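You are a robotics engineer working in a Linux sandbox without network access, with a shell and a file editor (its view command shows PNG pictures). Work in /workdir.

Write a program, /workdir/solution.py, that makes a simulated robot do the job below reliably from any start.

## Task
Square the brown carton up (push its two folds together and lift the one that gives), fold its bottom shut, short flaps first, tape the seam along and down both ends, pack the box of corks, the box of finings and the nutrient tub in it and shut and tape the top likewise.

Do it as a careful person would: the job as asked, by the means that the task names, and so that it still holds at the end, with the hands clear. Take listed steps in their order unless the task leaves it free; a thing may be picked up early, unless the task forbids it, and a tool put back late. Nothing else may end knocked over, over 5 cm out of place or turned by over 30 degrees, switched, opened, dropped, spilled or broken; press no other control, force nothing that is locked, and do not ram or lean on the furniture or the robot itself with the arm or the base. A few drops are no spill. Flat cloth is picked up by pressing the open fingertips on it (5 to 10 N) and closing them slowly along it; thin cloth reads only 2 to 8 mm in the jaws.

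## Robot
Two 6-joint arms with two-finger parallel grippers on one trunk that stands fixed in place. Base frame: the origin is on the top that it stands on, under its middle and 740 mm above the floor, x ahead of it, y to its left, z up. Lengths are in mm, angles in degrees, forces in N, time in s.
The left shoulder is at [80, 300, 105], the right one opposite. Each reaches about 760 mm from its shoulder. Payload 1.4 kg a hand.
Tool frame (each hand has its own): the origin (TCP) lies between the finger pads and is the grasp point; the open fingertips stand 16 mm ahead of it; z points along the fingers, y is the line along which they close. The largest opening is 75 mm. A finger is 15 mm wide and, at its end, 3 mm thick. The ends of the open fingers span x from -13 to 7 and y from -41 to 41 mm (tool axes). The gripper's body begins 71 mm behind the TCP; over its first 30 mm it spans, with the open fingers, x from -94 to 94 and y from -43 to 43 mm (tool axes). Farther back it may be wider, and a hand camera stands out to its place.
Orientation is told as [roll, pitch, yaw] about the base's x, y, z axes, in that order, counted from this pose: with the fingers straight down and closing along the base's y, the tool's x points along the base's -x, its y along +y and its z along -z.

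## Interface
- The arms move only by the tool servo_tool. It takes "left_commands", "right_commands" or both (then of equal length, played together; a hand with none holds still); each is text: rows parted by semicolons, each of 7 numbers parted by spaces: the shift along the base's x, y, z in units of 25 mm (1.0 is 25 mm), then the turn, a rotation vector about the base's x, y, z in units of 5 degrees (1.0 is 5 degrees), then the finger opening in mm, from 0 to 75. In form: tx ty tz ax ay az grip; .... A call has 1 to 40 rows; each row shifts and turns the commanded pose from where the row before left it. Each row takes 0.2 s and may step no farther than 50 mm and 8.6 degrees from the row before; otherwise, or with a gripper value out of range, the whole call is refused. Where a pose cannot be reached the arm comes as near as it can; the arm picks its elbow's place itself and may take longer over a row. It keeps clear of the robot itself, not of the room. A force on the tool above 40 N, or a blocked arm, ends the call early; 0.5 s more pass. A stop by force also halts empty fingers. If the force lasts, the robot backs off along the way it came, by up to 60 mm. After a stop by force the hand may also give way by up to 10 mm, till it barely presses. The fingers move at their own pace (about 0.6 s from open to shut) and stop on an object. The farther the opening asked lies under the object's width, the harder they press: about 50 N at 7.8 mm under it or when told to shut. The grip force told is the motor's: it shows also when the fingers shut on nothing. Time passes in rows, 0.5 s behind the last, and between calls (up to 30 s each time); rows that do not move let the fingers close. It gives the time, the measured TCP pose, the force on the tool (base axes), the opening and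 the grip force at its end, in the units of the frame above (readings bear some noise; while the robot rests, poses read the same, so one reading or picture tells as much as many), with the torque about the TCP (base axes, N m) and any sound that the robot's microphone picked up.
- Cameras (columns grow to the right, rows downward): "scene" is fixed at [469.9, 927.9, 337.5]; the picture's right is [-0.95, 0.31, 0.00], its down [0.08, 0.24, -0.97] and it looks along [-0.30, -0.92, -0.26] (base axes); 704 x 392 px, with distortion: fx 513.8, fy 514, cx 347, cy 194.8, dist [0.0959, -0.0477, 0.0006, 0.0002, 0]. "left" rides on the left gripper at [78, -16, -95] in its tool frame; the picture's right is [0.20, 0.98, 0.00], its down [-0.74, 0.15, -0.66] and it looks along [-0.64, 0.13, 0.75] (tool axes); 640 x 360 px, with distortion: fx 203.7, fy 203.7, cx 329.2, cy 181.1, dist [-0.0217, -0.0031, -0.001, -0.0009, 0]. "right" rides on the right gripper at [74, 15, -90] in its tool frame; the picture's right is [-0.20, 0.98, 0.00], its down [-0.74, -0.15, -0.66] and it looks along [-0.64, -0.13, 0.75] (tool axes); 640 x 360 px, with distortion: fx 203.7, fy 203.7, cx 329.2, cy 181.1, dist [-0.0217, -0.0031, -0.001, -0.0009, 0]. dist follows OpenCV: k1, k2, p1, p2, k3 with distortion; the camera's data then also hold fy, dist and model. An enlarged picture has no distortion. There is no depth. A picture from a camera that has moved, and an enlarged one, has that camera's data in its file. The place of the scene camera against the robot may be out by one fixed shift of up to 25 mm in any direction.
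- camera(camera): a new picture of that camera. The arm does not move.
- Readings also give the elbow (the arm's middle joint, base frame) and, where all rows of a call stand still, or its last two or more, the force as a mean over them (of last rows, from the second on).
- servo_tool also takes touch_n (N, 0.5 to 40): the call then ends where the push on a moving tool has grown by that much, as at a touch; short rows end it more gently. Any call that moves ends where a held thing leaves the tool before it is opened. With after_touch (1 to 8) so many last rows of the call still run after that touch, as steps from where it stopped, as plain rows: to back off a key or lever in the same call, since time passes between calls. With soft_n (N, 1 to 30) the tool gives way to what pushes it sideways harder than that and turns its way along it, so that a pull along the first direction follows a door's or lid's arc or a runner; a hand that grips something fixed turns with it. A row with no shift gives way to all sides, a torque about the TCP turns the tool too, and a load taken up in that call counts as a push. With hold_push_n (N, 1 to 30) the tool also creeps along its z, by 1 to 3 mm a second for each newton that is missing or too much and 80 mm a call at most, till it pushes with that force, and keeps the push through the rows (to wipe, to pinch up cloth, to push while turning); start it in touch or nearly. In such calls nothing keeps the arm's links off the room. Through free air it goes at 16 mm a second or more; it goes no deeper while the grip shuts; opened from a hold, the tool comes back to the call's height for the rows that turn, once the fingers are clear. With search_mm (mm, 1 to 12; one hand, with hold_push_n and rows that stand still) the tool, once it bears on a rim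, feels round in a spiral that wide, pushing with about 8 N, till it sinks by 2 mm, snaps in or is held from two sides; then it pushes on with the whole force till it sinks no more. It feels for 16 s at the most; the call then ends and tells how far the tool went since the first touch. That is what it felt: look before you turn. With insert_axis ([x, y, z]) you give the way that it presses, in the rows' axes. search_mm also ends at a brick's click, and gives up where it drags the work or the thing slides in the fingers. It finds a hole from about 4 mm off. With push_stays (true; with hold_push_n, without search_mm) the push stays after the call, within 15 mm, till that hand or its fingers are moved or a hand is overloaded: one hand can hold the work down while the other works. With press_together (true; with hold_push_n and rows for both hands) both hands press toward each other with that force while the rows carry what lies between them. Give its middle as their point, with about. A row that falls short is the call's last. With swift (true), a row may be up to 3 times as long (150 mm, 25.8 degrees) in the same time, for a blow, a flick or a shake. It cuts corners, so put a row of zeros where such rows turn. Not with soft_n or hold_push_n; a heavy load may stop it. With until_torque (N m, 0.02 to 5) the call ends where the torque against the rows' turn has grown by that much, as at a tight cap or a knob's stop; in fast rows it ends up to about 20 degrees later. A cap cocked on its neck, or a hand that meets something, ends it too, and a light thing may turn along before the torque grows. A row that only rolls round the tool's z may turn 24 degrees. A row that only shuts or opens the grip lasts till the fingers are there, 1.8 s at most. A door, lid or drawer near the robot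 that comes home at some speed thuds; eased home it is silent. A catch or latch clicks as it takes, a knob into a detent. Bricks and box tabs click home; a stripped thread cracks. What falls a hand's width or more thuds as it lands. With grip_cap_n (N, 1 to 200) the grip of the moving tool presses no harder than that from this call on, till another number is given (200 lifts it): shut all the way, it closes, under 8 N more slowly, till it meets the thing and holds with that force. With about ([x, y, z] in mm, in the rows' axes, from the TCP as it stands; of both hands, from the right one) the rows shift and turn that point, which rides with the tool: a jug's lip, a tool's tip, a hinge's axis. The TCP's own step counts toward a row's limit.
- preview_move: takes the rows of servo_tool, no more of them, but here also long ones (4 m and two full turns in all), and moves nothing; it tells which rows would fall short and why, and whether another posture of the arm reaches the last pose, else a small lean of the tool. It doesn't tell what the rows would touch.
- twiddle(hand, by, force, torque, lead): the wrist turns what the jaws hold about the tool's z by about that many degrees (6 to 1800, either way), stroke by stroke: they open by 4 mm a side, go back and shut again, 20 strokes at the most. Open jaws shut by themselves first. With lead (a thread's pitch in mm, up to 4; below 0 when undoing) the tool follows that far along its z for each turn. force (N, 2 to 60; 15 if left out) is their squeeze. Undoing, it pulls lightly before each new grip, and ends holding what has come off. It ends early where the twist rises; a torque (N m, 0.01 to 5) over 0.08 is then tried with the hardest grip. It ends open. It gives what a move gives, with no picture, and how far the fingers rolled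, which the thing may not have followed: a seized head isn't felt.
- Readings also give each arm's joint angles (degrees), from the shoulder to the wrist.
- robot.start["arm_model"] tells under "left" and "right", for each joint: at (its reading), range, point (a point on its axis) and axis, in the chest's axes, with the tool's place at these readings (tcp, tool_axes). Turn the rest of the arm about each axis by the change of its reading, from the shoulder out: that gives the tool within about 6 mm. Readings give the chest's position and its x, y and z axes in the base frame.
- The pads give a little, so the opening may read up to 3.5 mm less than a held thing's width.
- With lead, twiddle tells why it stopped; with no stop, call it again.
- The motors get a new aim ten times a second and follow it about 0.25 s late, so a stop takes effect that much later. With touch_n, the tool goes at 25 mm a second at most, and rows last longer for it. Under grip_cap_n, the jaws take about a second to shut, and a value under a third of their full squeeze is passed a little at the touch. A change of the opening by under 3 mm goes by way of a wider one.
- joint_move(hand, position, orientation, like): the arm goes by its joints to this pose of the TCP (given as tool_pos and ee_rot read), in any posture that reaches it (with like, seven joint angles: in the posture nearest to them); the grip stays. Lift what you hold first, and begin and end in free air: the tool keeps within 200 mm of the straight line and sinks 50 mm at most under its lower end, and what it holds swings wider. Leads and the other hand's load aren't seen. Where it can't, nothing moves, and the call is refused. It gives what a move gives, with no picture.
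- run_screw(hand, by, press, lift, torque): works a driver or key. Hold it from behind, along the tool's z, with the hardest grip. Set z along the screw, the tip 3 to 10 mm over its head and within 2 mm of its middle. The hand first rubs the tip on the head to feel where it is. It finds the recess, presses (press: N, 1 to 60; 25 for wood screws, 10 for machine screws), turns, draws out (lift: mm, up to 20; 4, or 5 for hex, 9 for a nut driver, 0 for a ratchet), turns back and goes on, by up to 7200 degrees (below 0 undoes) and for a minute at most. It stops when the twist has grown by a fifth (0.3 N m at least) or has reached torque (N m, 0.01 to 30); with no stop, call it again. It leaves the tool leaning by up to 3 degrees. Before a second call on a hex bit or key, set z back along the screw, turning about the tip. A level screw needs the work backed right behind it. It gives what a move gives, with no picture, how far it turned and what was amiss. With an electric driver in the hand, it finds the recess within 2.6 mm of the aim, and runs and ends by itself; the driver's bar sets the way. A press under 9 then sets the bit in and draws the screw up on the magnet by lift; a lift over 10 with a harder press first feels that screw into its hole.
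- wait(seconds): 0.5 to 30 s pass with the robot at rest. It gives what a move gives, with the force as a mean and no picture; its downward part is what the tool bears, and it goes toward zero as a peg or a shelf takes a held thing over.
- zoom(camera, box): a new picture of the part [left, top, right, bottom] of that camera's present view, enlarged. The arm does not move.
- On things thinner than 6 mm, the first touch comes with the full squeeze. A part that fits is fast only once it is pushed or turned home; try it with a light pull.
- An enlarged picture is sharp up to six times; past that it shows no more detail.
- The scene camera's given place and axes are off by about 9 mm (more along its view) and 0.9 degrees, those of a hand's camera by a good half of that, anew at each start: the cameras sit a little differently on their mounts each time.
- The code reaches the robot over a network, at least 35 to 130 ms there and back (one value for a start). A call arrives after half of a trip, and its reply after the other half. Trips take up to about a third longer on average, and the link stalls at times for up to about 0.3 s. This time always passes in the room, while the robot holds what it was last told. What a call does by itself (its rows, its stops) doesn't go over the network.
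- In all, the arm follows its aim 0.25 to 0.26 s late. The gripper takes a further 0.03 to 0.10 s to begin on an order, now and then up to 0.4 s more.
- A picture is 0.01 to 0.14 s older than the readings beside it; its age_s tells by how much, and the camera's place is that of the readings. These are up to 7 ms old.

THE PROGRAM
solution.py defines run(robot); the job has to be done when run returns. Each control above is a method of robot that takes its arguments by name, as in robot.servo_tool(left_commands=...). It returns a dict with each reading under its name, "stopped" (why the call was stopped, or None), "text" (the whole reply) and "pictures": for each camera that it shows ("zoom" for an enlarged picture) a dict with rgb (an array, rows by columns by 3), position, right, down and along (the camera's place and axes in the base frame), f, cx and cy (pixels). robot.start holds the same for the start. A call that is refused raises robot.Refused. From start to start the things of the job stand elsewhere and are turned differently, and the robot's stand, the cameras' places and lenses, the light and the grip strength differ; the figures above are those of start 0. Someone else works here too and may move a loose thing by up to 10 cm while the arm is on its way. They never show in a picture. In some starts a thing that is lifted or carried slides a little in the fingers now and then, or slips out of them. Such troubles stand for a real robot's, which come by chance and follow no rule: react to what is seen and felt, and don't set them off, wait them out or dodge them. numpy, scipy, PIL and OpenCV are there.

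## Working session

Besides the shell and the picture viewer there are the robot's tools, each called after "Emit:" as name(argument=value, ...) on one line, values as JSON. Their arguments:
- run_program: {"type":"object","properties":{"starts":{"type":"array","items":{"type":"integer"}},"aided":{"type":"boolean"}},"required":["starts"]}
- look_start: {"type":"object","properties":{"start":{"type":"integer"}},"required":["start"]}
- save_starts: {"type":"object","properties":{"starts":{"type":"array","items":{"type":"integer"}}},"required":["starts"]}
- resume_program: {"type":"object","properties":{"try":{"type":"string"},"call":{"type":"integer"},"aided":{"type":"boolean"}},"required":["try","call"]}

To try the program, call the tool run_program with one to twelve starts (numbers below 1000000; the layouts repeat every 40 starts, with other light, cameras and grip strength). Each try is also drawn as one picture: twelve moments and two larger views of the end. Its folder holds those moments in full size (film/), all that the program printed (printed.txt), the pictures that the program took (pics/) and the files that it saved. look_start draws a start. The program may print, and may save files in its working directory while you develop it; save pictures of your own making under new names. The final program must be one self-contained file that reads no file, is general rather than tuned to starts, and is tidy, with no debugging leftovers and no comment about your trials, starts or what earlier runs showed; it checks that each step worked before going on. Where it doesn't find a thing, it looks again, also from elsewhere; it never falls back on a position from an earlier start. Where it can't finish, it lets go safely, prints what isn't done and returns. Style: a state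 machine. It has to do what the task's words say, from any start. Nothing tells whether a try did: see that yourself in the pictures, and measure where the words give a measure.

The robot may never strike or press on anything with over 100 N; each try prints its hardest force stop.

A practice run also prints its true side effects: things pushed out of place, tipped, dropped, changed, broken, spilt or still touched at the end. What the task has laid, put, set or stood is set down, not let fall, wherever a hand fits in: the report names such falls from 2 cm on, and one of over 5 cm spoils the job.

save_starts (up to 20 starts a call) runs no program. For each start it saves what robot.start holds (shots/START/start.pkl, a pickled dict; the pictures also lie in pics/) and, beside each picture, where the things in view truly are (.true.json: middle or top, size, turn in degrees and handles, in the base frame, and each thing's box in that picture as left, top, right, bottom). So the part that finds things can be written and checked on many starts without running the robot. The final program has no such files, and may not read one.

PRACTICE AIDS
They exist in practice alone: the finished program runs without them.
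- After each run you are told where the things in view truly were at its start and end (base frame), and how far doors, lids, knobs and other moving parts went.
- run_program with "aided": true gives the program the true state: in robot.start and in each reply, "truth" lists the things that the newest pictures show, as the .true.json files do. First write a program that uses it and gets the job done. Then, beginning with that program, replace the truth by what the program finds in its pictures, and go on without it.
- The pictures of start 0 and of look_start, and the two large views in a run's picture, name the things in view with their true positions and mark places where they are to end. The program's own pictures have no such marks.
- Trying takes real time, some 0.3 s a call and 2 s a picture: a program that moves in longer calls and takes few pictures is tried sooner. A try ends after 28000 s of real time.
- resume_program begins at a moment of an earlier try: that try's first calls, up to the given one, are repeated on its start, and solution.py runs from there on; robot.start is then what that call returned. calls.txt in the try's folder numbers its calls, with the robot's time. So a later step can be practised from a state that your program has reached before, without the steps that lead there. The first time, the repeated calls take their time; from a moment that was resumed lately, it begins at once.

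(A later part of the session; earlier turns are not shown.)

View /workdir/pics/a.png

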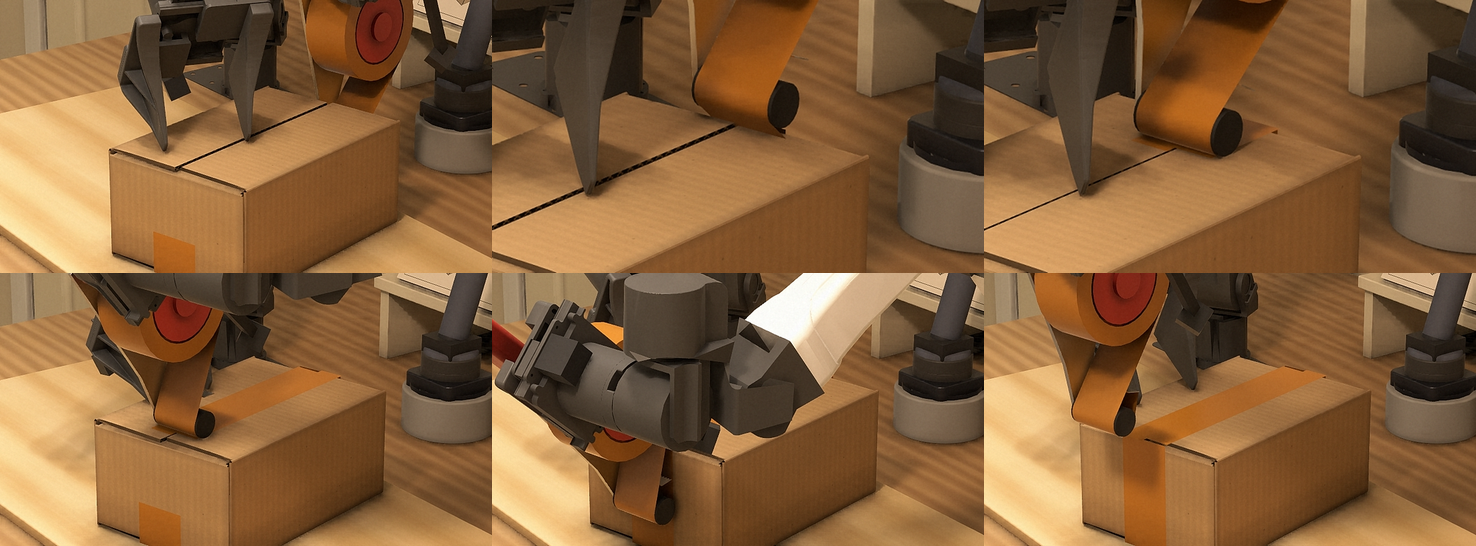

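```bash
cd /workdir && ls && wc -l src/*
```

```text
__pycache__
cal.json
cal1.py
cal2.py
cal3.py
dry.py
kin.py
last.sh
lib.py
m11.pkl
m2.pkl
m3.pkl
mk.sh
mont.py
ortho.py
pics
runs
shots
solution.py
src
start0
t.py
tips.py
tr.py
x11.pkl
x2.pkl
x3.pkl
   52 src/base.py
   16 src/base0.py
  156 src/bot.py
   83 src/calib.py
   96 src/steps.py
  403 total
```

```bash
cd /workdir && cat src/base.py src/calib.py
```

```text
import numpy as np, json, time, pickle, cv2
from scipy.spatial.transform import Rotation as Rot
np.set_printoptions(precision=1,suppress=True,linewidth=200)
DOWN=np.diag([-1.,1,-1])
A=lambda *x: np.array(x,float)
def rv(v): return Rot.from_rotvec(np.radians(v)).as_matrix()
def lg(R): return np.degrees(Rot.from_matrix(R).as_rotvec())
def Rx(a): return rv([a,0,0])
def Ry(a): return rv([0,a,0])
def Rz(a): return rv([0,0,a])
def unit(v): v=np.array(v,float); return v/np.linalg.norm(v)
def cs(a): return np.cos(np.radians(a))
def sn(a): return np.sin(np.radians(a))
def frame(z,x):
    z=unit(z); x=unit(np.array(x,float)-z*np.dot(x,z)); return np.c_[x,np.cross(z,x),z]
SIDE={'left':1,'right':-1}
LO=A(-148,-88,-88,-88,-88,-118); HI=A(148,118,85,88,88,118)
T0=np.array([[0,0,1],[0,1,0],[-1,0,0.]])
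def ik(h,p,R):
    W=np.array(p)-166.3*R[:,2]-44*R[:,0]-A(60,300*SIDE[h],105)
    a1=np.arctan2(W[1],W[0]); c,s=np.cos(a1),np.sin(a1)
    M=np.array([[c,s,0],[-s,c,0],[0,0,1]])@R
    a5=np.arcsin(np.clip(M[1,2],-1,1)); ph=np.arctan2(-M[2,2],M[0,2])
    a6=np.arctan2(M[1,0],M[1,1])
    r=np.hypot(W[0],W[1])-20-74*np.cos(ph); z=W[2]+74*np.sin(ph)
    d=np.hypot(r,z); L1=264; L2=252.24
    e=np.arccos(np.clip((d*d-L1*L1-L2*L2)/(2*L1*L2),-1,1))
    a2=np.arctan2(r,z)-np.arctan2(L2*np.sin(e),L1+L2*np.cos(e))
    a3=e-np.arctan2(245,60)
    q=np.degrees([a1,a2,a3,ph-a2-a3,a5,a6])
    return q,min((q-LO).min(),(HI-q).min(),(L1+L2-d)/2)
def joints(r,h):
    q=r[h+'_joint angles']; s=SIDE[h]
    return A(-s*q[0],q[1],q[3]-90,q[4],s*(q[5]-90),-s*q[6])
def fk(h,q,full=False):
    p=A(60,300*SIDE[h],105); R=Rz(q[0]); P=[p]; AX=[R[:,2]]
    p=p+R@A(20,0,0); R=R@Ry(q[1]); P+=[p]; AX+=[R[:,1]]
    p=p+R@A(0,0,264); R=R@Ry(q[2]); P+=[p]; AX+=[R[:,1]]
    p=p+R@A(245,0,60); R=R@Ry(q[3]); P+=[p]; AX+=[R[:,1]]
    p=p+R@A(74,0,0); R=R@Rz(q[4]); P+=[p]; AX+=[R[:,2]]
    R=R@Rx(q[5]); P+=[p]; AX+=[R[:,0]]
    p=p+R@A(166.3,0,-44)
    return (p,R@T0,P,AX) if full else (p,R@T0)
def pose(r,h): return np.array(r[h+'_tool_pos'],float), Rot.from_euler('xyz',r[h+'_ee_rot'],degrees=True).as_matrix()@DOWN
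def rpy(R): return Rot.from_matrix(R@DOWN).as_euler('xyz',degrees=True)
def tool(head,pitch,roll=0): return Rz(head)@Ry(pitch)@Rx(roll)@T0
def tip(p,R,F=None,g=None): return (A(*p)-15*R[:,2],R,g,F)
def wrap(a,n=360): return (a+n/2)%n-n/2
def hull(h,g):
    g=g/2; k=-16*SIDE[h]
    P=[(7,g+3,15),(-7,g+3,15),(7,g+10,-10),(-32,g+6,-10),(7,g+24,-36),(-55,g+24,-34),(-90,g+24,-40),(7,42+.75*g,-55),(-92,42+.75*g,-55),(-92,43,-80),(5,43,-80),(-72,20,-130),(-16,20,-130),(-80,35,-190),(-8,35,-190)]
    return A(*[(x,s*y,z) for x,y,z in P for s in (1,-1)],(103,k+11,-105),(103,k-11,-105),(88,k+11,-90),(88,k-11,-90),(40,k/2,-108))
import scipy.sparse as sparse
MOUNT={'left':(A(78,-16,-95.5),rv([-34.38,-28.08,74.67])),'right':(A(78,16,-95),rv([-29.48,-36.15,96.78]))}
TIPS=A([5,-38.5,13.8],[5,38.5,13.8])
FLEX=A(0,.04,.07,.15,.2,0); PLAY=A(0,.04,.03,.05,.18,0)
def gtorque(h,q):
    p,R,P,AX=fk(h,q,True)
    ms=[(2,1.47,(P[1]+P[2])/2),(3,.98,(P[2]+P[3])/2),(4,.47,P[3]*.25+P[4]*.75+AX[4]*45),(5,.4,P[4]+R[:,2]*5),(6,.75,P[4]+R[:,2]*75)]
    return np.array([sum(m*((c[0]-P[j][0])*AX[j][1]-(c[1]-P[j][1])*AX[j][0]) for k,m,c in ms if k>j) for j in range(6)])*.00981
def joint_err(y,tq): return y[:6]+(FLEX+y[15:21])*tq+(PLAY+y[21:27])*np.tanh(tq/.1)
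def true_pose(h,q,y,tq=None):
    p,R=fk(h,q+joint_err(y,gtorque(h,q) if tq is None else tq)); return p+y[12:15],R
def cam_pose(h,q,y,tq=None):
    p,R=true_pose(h,q,y,tq); return p+R@(MOUNT[h][0]+y[6:9]),R@rv(y[9:12])@MOUNT[h][1]
def read_joints(h,p,R,y):
    q=ik(h,p-y[12:15],R)[0]; return q-joint_err(y,gtorque(h,q))
def lens(c,X):
    x=X[...,0]/X[...,2]; y=X[...,1]/X[...,2]
    if 'dist' in c:
        k1,k2,p1,p2,k3=c['dist']; r=np.minimum(x*x+y*y,5); s=1+k1*r+k2*r*r+k3*r**3
        x,y=x*s+2*p1*x*y+p2*(r+2*x*x),y*s+p1*(r+2*y*y)+2*p2*x*y
    return np.stack([c['f']*x+c['cx'],c.get('fy',c['f'])*y+c['cy']],-1)
def rays(c,uv):
    K=np.array([[c['f'],0,c['cx']],[0,c.get('fy',c['f']),c['cy']],[0,0,1]])
    n=cv2.undistortPointsIter(np.array(uv,float).reshape(-1,1,2),K,np.array(c.get('dist',np.zeros(5)),float),None,None,(1,20,0)).reshape(-1,2)
    n=np.c_[n,np.ones(len(n))]; return n/np.linalg.norm(n,axis=1)[:,None]
def tip_pixels(h,c,y): return lens(c,(TIPS-MOUNT[h][0]-y[6:9])@(rv(y[9:12])@MOUNT[h][1]))
def find_tips(h,c,g):
    o=[]
    for u,v in tip_pixels(h,c,np.zeros(12)).astype(int):
        w=cv2.resize(g[v-35:v+40,u-40:u+40].astype(np.float32),None,fx=4,fy=4,interpolation=cv2.INTER_CUBIC)
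        lo,hi=np.percentile(w,3),np.percentile(w,60)
        n,l,st,_=cv2.connectedComponentsWithStats((w<.5*(lo+hi)).astype(np.uint8)); k=1+np.argmax(st[1:,4])
        Y,X=np.nonzero(l==k); m=Y<Y.min()+8
        o.append([u-40+(X[m].mean()+.5)/4-.5,v-35+(Y[m].mean()+.5)/4-.5])
    return np.array(o),.5*(lo+hi)
def calibrate(shots):
    """shots: (hand, joints, picture)"""
    N=27; n=len(shots); tips={}; mask={}; off={'left':0,'right':N}
    for h in SIDE:
        pics=[c for k,_,c in shots if k==h]; g=np.percentile([c['rgb'][...,0] for c in pics],75,axis=0)
        tips[h],level=find_tips(h,pics[0],g); tips[h]=(tips[h],pics[0])
        mask[h]=(1-cv2.dilate((g<level).astype(np.uint8),np.ones((13,13))))*255
    F=[]
    for h,q,c in shots:
        k,d=cv2.SIFT_create(1500,contrastThreshold=.015,enable_precise_upscale=True).detectAndCompute(cv2.cvtColor(c['rgb'],cv2.COLOR_RGB2GRAY),mask[h])
        F.append((rays(c,[x.pt for x in k]),np.sqrt(d/d.sum(1,keepdims=True))))
    TQ=[gtorque(h,q) for h,q,_ in shots]
    cam=lambda x,i: cam_pose(shots[i][0],shots[i][1],x[off[shots[i][0]]:][:N],TQ[i])
    x=np.zeros(2*N); C=[cam(x,i) for i in range(n)]; M=[]
    for i in range(n):
        for j in range(i):
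            D=np.sqrt(np.maximum(0,2-2*F[i][1]@F[j][1].T)); a=D.argmin(1); two=np.partition(D,1,axis=1)[:,:2]
            I=np.nonzero((two[:,0]<.75*two[:,1])&(D.argmin(0)[a]==np.arange(len(a)))&(two[:,0]<.4))[0]
            u0,v0=F[i][0][I],F[j][0][a[I]]; u=u0@C[i][1].T; v=v0@C[j][1].T; t=unit(C[j][0]-C[i][0])
            ok=(np.abs(epipolar(u,v,t))<.2)&(u@t>v@t-.15)
            M.append(np.c_[np.full((len(I),2),(i,j)),u0,v0][ok])
    M=np.vstack(M); I,J=M[:,0].astype(int),M[:,1].astype(int)
    sig=np.r_[.5,.4,.5,3,3,4,4,4,4,.4,.4,.3,30,30,30,1e-4,.02,.05,.1,.15,1e-4,1e-4,.03,.03,.05,.08,1e-4]
    def prior(h,y):
        q=A(-8*SIDE[h],22,-10,78,0,0)
        return np.r_[y/sig,(tip_pixels(h,tips[h][1],y)-tips[h][0]).ravel()/.5,(true_pose(h,q,y)[0]-fk(h,q)[0]-A(2,0,-1))/A(3,3,1.5)]
    for sc in (.06,.03,.015,.008,.004,.003,.002,.002):
        C=[cam(x,i) for i in range(n)]; G=np.zeros((6*n,2*N)); H0=np.zeros((2*N,2*N)); g0=np.zeros(2*N)
        for i in range(n):
            for k in off[shots[i][0]]+np.arange(N):
                y=x.copy(); y[k]+=1e-3; p,R=cam(y,i); G[6*i:6*i+6,k]=np.r_[p-C[i][0],np.radians(lg(R@C[i][1].T))]/1e-3
        for h,o in off.items():
            y=x[o:o+N]; r=prior(h,y); Jp=np.array([(prior(h,y+d)-r)/1e-3 for d in np.eye(N)*1e-3]); H0[o:o+N,o:o+N]=Jp@Jp.T; g0[o:o+N]=Jp@r
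        P=np.array([c[0] for c in C]); R=np.array([c[1] for c in C])
        u=np.einsum('nij,nj->ni',R[I],M[:,2:5]); v=np.einsum('nij,nj->ni',R[J],M[:,5:8]); t=P[J]-P[I]
        e=epipolar(u,v,t); D=np.zeros((len(e),12))
        for k,d in enumerate(np.eye(3)):
            D[:,6+k]=(epipolar(u,v,t+d*1e-3)-e)/1e-3; D[:,k]=-D[:,6+k]
            D[:,3+k]=(epipolar(u+1e-6*np.cross(d,u),v,t)-e)/1e-6; D[:,9+k]=(epipolar(u,v+1e-6*np.cross(d,v),t)-e)/1e-6
        Js=sparse.csr_matrix((D.ravel(),(np.repeat(np.arange(len(e)),12),np.c_[6*I[:,None]+np.arange(6),6*J[:,None]+np.arange(6)].ravel())),shape=(len(e),6*n))@G
        dx=np.zeros(2*N)
        for _ in range(5):
            ee=e+Js@dx; w=1/(1+(ee/sc)**2)**2/min(sc*2.5,.02)**2
            dx=-np.linalg.solve(Js.T@(Js*w[:,None])+H0,Js.T@(w*e)+g0)
        x=x+dx
    good=np.abs(ee)<.004; hands=np.array([SIDE[s[0]] for s in shots]); kind=hands[I]+hands[J]
    return {h:x[o:o+N] for h,o in off.items()},[int(good[kind==k].sum()) for k in (2,0,-2)],mask
def epipolar(u,v,t): return (np.cross(u,v)*t).sum(1)/np.sqrt((np.cross(t,u)**2).sum(1)+(np.cross(t,v)**2).sum(1))
```

```bash
cd /workdir && cat src/bot.py
```

```text
KP=A(80,80,80,10,10,10)
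def log(*a):
    with open('log.txt','a') as f: print(*a,file=f)
class Trouble(Exception): pass
def spheres(h,Q,g=75,held=None):
    """Centres (poses x balls x 3) and radii of balls that cover the arm."""
    Q=np.radians(np.atleast_2d(Q)); turn=lambda k,a: Rot.from_rotvec(np.outer(Q[:,k],np.eye(3)[a])).as_matrix(); out=[]; rad=[]
    def add(p,R,balls): B=A(*balls); out.append(p[:,None]+np.einsum('nij,kj->nki',R,B[:,:3])); rad.append(B[:,3])
    R=turn(0,2); p=A(60,300*SIDE[h],105)+R@A(20,0,0); R=R@turn(1,1); add(p,R,[(0,0,z,38) for z in (110,160,210,264)])
    p=p+R@A(0,0,264); R=R@turn(2,1); add(p,R,[(x,0,60,36) for x in (45,95,145,195,245)])
    p=p+R@A(245,0,60); R=R@turn(3,1); add(p,R,[(74,0,60,42),(35,0,35,35)])
    p=p+R@A(74,0,0); R=R@turn(4,2)@turn(5,0); add(p,R,[(x,0,0,34) for x in (-10,30,65)])
    p=p+R@A(166.3,0,-44); R=R@T0; w=g/2; k=-16*SIDE[h]
    add(p,R,[(x,s*y,z,r) for s in (1,-1) for x,y,z,r in ((0,w+1,9,7),(-8,w+4,-10,14),(-10,w+10,-35,17),(-40,w+10,-35,17),(-75,w+12,-50,18),(-10,25+1.5*w,-62,20),(-45,25+1.5*w,-62,20),(-76,25+1.5*w,-62,20))]+[(-10,0,-65,20),(-76,0,-65,20),(88,k,-105,19),(55,k,-108,10),(25,k,-108,10)]+list(held or []))
    return np.concatenate(out,1),np.concatenate(rad)
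def box_distance(X,c,half,yaw):
    d=np.abs((X-c)@Rz(yaw))-half; return np.linalg.norm(np.maximum(d,0),axis=-1)+np.minimum(d.max(-1),0)
FIXED=[(A(0,0,-488),A(2000,2000,500),0),(A(0,0,30),A(55,55,50),0),(A(-15,0,400),A(40,25,500),0),(A(-650,0,0),A(500,2000,2000),0)]
class Bot:
    def __init__(s,robot,Y=None):
        s.robot=robot; s.r=robot.start; s.Y={h:np.array(Y[h]) if Y else np.zeros(27) for h in SIDE}
        if STATE: s.r=pickle.loads(STATE)['r']
        s.cmd={}; s.aim={}; s.F={}; s.q={}; s.dir={}; s.point={h:A(0,0,12) for h in SIDE}; s.load={h:(0,A(0,0,0)) for h in SIDE}
        for h in SIDE: s.reset(h)
        s.g={h:75 for h in SIDE}; s.held={h:None for h in SIDE}; s.boxes={}
        s.T={}; s.n=-1; s.hist={}; s.mem={}
        if 'scene' in robot.start['pictures']: s.sc={k:v for k,v in robot.start['pictures']['scene'].items() if k!='rgb'}
        if STATE: s.__dict__.update(pickle.loads(STATE)); s.n-=1
        s.upd(robot.start); s.sync()
    def sync(s):
        for h in SIDE: s.cmd[h]=true_pose(h,s.q[h],s.Y[h])
    def save(s):
        s.hist[s.n]=pickle.dumps({**{k:v for k,v in s.__dict__.items() if k not in ('robot','hist','r')},'r':{k:v for k,v in s.r.items() if k not in ('pictures','truth')}})
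        pickle.dump(s.hist,open('state.pkl','wb'))
    def mark(s,tag=''): s.save(); log('== call',s.n,tag)
    def reset(s,h): s.cmd[h]=s.pose(h); s.q[h]=joints(s.r,h); s.aim[h]=fk(h,s.q[h]); s.F[h]=np.zeros(3); s.dir[h]=np.zeros(6)
    def upd(s,r):
        s.n+=1
        for t in r.get('truth') or []: s.T[t['name'].replace('brown carton ','')]=t
        s.seen=[t['name'].replace('brown carton ','') for t in r.get('truth') or []]
        if 'left_tool_pos' in r: s.r=r
        for l in r['text'].split('\n'):
            if not l.startswith(('time','left_','right_','chest','taken','stops so far','left joints allow','right joints allow')) and 'times; it has' not in l and 'heard: rip' != l.strip() and l.strip(): log('   >>',l[:250])
        return r
    def pose(s,h): return true_pose(h,joints(s.r,h),s.Y[h])
    def show(s,tag='',hs=('left','right')):
        r=s.r; I=lambda v: ' '.join('%d'%round(x) for x in v); o=[]
        for h in ([hs] if isinstance(hs,str) else hs):
            (p,R),(p0,R0)=s.pose(h),s.cmd[h]; k=s.point[h]; o.append('%s(%s) e(%s) r(%s) F(%s) w%d'%(h[0].upper(),I(p+R@k),I(p+R@k-p0-R0@k),I(lg(R@R0.T)),I(r[h+'_wrist_force']),r[h+'_gripper_width']))
        log(tag,*o,'|',s.angles())
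    def angles(s):
        o=[]
        for n,t in sorted(s.T.items()):
            if n not in s.seen or n in ('back wall',) or n=='right wall' and 'left wall' in s.seen: continue
            if 'now' in t and (abs(t['now'])>1.5): o.append(''.join(w[0] for w in n.split()[:2])+'=%d'%t['now'])
            elif n=='brown carton': o.append('C(%d %d %d) y%d t%d'%(*t['centre'],t['yaw'],t['tilt']))
            elif n=='inside': o.append('I(%d %d %d) y%d'%(*t['top'],t['yaw']))
        return ' '.join(o)
    def joints_for(s,h,p,R):
        q=read_joints(h,A(*p),R,s.Y[h]); return q,min((q-LO).min(),(HI-q).min(),q[2]+75)
    def go(s,left=None,right=None,step=25,rstep=6,**kw):
        """each: list of (p,R[,g[,F]]) waypoints"""
        W={h:(w if isinstance(w,list) else [w]) for h,w in (('left',left),('right',right)) if w is not None}
        path={h:[] for h in W}; worst={h:(0,) for h in W}
        for k in range(max(len(w) for w in W.values())):
            seg={}; n=1
            for h,w in W.items():
                x=tuple(w[min(k,len(w)-1)])+(None,None); p0,R0=s.cmd[h]; p=p0 if x[0] is None else A(*x[0]); R=R0 if x[1] is None else x[1]
                if x[2] is not None: s.g[h]=x[2]
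                F=np.zeros(3) if x[3] is None else A(*x[3])
                d=p-p0; a=lg(R@R0.T); seg[h]=(p0,R0,d,a,s.F[h],F); s.cmd[h]=(p,R)
                n=int(max(n,np.ceil(np.linalg.norm(d)/step-1e-6),np.ceil(np.linalg.norm(a)/rstep-1e-6),np.ceil(np.linalg.norm(F-s.F[h])/3))); s.F[h]=F
            for h,(p,R,d,a,F0,F1) in seg.items():
                for t in np.arange(1,n+1)/n:
                    q,m=s.joints_for(h,p+d*t,rv(a*t)@R); path[h].append((q,s.g[h],F0+(F1-F0)*t))
                    if m-4<worst[h][0]: worst[h]=(m-4,(p+d*t).round(),q.round())
        for h in W:
            if worst[h][0]<0: log('IK!',h,'margin %d'%(worst[h][0]+4),*worst[h][1:])
            if worst[h][0]<-14: s.sync(); raise Trouble('out of reach')
            X,rad=spheres(h,[x[0] for x in path[h]],s.g[h]); z=(X[...,2]-rad)[:,rad>15].min()
            if z<6: log('LOW!',h,round(z))
        B={h:spheres(h,np.array([x[0] for x in path[h]] if h in W else [s.q[h]])+s.Y[h][:6],s.g[h],s.held[h]) for h in SIDE}; (X,r1),(Z,r2)=B.values()
        D=np.linalg.norm((X+s.Y['left'][12:15])[:,:,None]-(Z+s.Y['right'][12:15])[:,None],axis=-1)-r1[:,None]-r2
        if D.min()<8: log('NEAR!',round(D.min()),[int(k) for k in np.unravel_index(D.argmin(),D.shape)],[s.cmd[h][0].round() for h in SIDE])
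        return s.play(path,**kw)
    def play(s,path,hold=0,ok=False,**kw):
        s.capped=None; aims={h:[] for h in path}; N=max(len(w) for w in path.values())+hold
        for h,w in path.items():
            for q,g,F in w+w[-1:]*(N-len(w)):
                s.dir[h]=np.clip(s.dir[h]+(q-s.q[h])/.25,-1,1); s.q[h]=q
                p,R,P,AX=fk(h,q,True); pt=p+R@s.point[h]; mass,com=s.load[h]
                f=np.linalg.norm(F); give=np.linalg.norm(fk(h,q+np.degrees(np.array([np.cross(pt-P[j],F)@AX[j] for j in range(6)])/1000/KP))[0]-p)
                if give>29+5*f: F=F*29/(give-5*f); s.capped=(h,round(f,1),round(np.linalg.norm(F),1))
                tq=np.array([(np.cross(pt-P[j],F)+np.cross(p+R@com-P[j],A(0,0,9.81*mass)))@AX[j] for j in range(6)])/1000
                tg=np.abs(gtorque(h,q)-tq)
                q=q+np.degrees(tq/KP)+FLEX*tq+s.dir[h]*(A(.38,.28,.28,.6,.7,.8)+A(.11,.11,.11,.3,.3,.3)*tg)-A(0,0,.22,0,0,0)
                aims[h].append((*fk(h,np.clip(q,LO+.5,HI-.5)),g))
        rows={h:[] for h in path}
        if s.capped: log('CAP!',*s.capped)
        for i in range(N):
            d={h:np.r_[(aims[h][i][0]-s.aim[h][0])/25,lg(aims[h][i][1]@s.aim[h][1].T)/5] for h in path}
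            n=int(max(max(np.linalg.norm(v[:3])/1.95,np.linalg.norm(v[3:])/1.7) for v in d.values()))+1
            for h in path: rows[h]+=[' '.join('%.5f'%v for v in [*(d[h]/n),aims[h][i][2]])]*n; s.aim[h]=aims[h][i][:2]
        for i in range(0,len(rows[h]),40):
            r=s.upd(s.robot.servo_tool(**{h+'_commands':';'.join(rows[h][i:i+40]) for h in path},**kw))
            if r['stopped'] or 'out of reach' in r['text']:
                for h in path: s.reset(h)
                if not ok: raise Trouble('stopped')
                return r
        return r
    def clearance(s,h,Q):
        o='left' if h=='right' else 'right'; true=lambda k,Q: np.atleast_2d(Q)+s.Y[k][:6]
        X,rad=spheres(h,true(h,Q),s.g[h],s.held[h]); X=X+s.Y[h][12:15]; Z,zr=spheres(o,true(o,s.q[o]),s.g[o],s.held[o]); Z=Z[0]+s.Y[o][12:15]
        d=np.min([box_distance(X,*k) for k in FIXED+list(s.boxes.values())],0)
        d=np.minimum(d,(np.linalg.norm(X[:,:,None]-Z,axis=-1)-zr).min(-1)-15)
        own=np.minimum(box_distance(X[:,11:],A(60,300*SIDE[h],60),A(50,45,85),0),(np.linalg.norm(X[:,11:,None]-X[:,None,:4],axis=-1)-38).min(-1))
        d[:,11:]=np.minimum(d[:,11:],own+5)
        return (d-rad).min(1)
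    def route(s,h,q1):
        q0=s.q[h]; wt=A(7,7,6,5.8,5.8,5.8); dist=lambda a,b: np.linalg.norm((a-b)*wt,axis=-1); c0,c1=s.clearance(h,[q0,q1])
        def free(a,b):
            Q=np.linspace(a,b,int(dist(a,b)/18)+2)
            return (s.clearance(h,Q)>np.minimum(22,np.minimum(c0-3+.1*dist(Q,q0),c1-3+.1*dist(Q,q1)))).all()
        if free(q0,q1): return [q0,q1]
        rng=np.random.default_rng(0); t=rng.uniform(0,1,(400,1)).round(1)
        V=np.clip(q0+(q1-q0)*t+rng.normal(0,1,(400,6))*rng.uniform(3,35,(400,1)),np.maximum(LO+8,A(-100,-50,-65,-99,-75,-200)),np.minimum(HI-8,A(100,99,99,99,75,200)))
        V=V[s.clearance(h,V)>22]; V=V[np.argsort(dist(V,q0)+dist(V,q1))][:150]; first=[]; last=[]
        for v in V:
            a,b=free(q0,v),free(v,q1)
            if a and b: return [q0,v,q1]
            first+=[v]*int(a); last+=[v]*int(b)
            for u,w in ([(v,w) for w in last[:6]] if a else [(u,v) for u in first[:6]] if b else []):
                if free(u,w): return [q0,u,w,q1]
        log('ROUTE!',h,c0,c1); raise Trouble('no way')
    def move(s,h,p,R,g=None,F=None,speed=1):
        q1,m=s.joints_for(h,p,R)
        if m<4: log('IK!',h,'margin %d'%m,A(*p).round(),q1.round())
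        if m<-5: raise Trouble('out of reach')
        if g is not None: s.g[h]=g
        V=s.route(h,q1); path=[]
        for a,b in zip(V,V[1:]): path+=[(q,s.g[h],np.zeros(3)) for q in np.linspace(a,b,int(np.linalg.norm((b-a)*A(1.1,1.1,1,.9,.9,.9))/7/speed)+2)[1:]]
        s.cmd[h]=(A(*p),R); s.F[h]=np.zeros(3); return s.play({h:path})
    def grip(s,h,g,**kw): return s.go(**{h:(None,None,g)},**kw)
    def rel(s,h,d,**kw): return s.go(**{h:(s.cmd[h][0]+d,None)},**kw)
    def wait(s,t=.5): return s.upd(s.robot.wait(seconds=t))
    def cam(s,c): return s.upd(s.robot.camera(camera=c))['pictures'][c]
    def look(s,p,size=500,tag=''):
        if not hasattr(s,'sc'): s.sc=s.robot.start['pictures'].get('scene') or s.cam('scene')
        c=s.sc; d=A(*p)-c['position']; z=d@c['along']; u=c['cx']+c['f']*d@c['right']/z; v=c['cy']+c['f']*d@c['down']/z; w=min(350,c['f']*size/2/z); hh=w*392/704
        u=np.clip(u,w,704-w); v=np.clip(v,hh,392-hh)
        r=s.upd(s.robot.zoom(camera='scene',box=[int(u-w),int(v-hh),int(u+w),int(v+hh)])); s.mark('%s t=%d %s'%(tag,s.r['time'],s.angles()))
        return r['pictures'].get('zoom')
def run(robot):
    b=Bot(robot,CAL)
    try: main(b)
    except Trouble as e: log('TROUBLE!',e); b.show(); b.look((330,0,120),700)
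```

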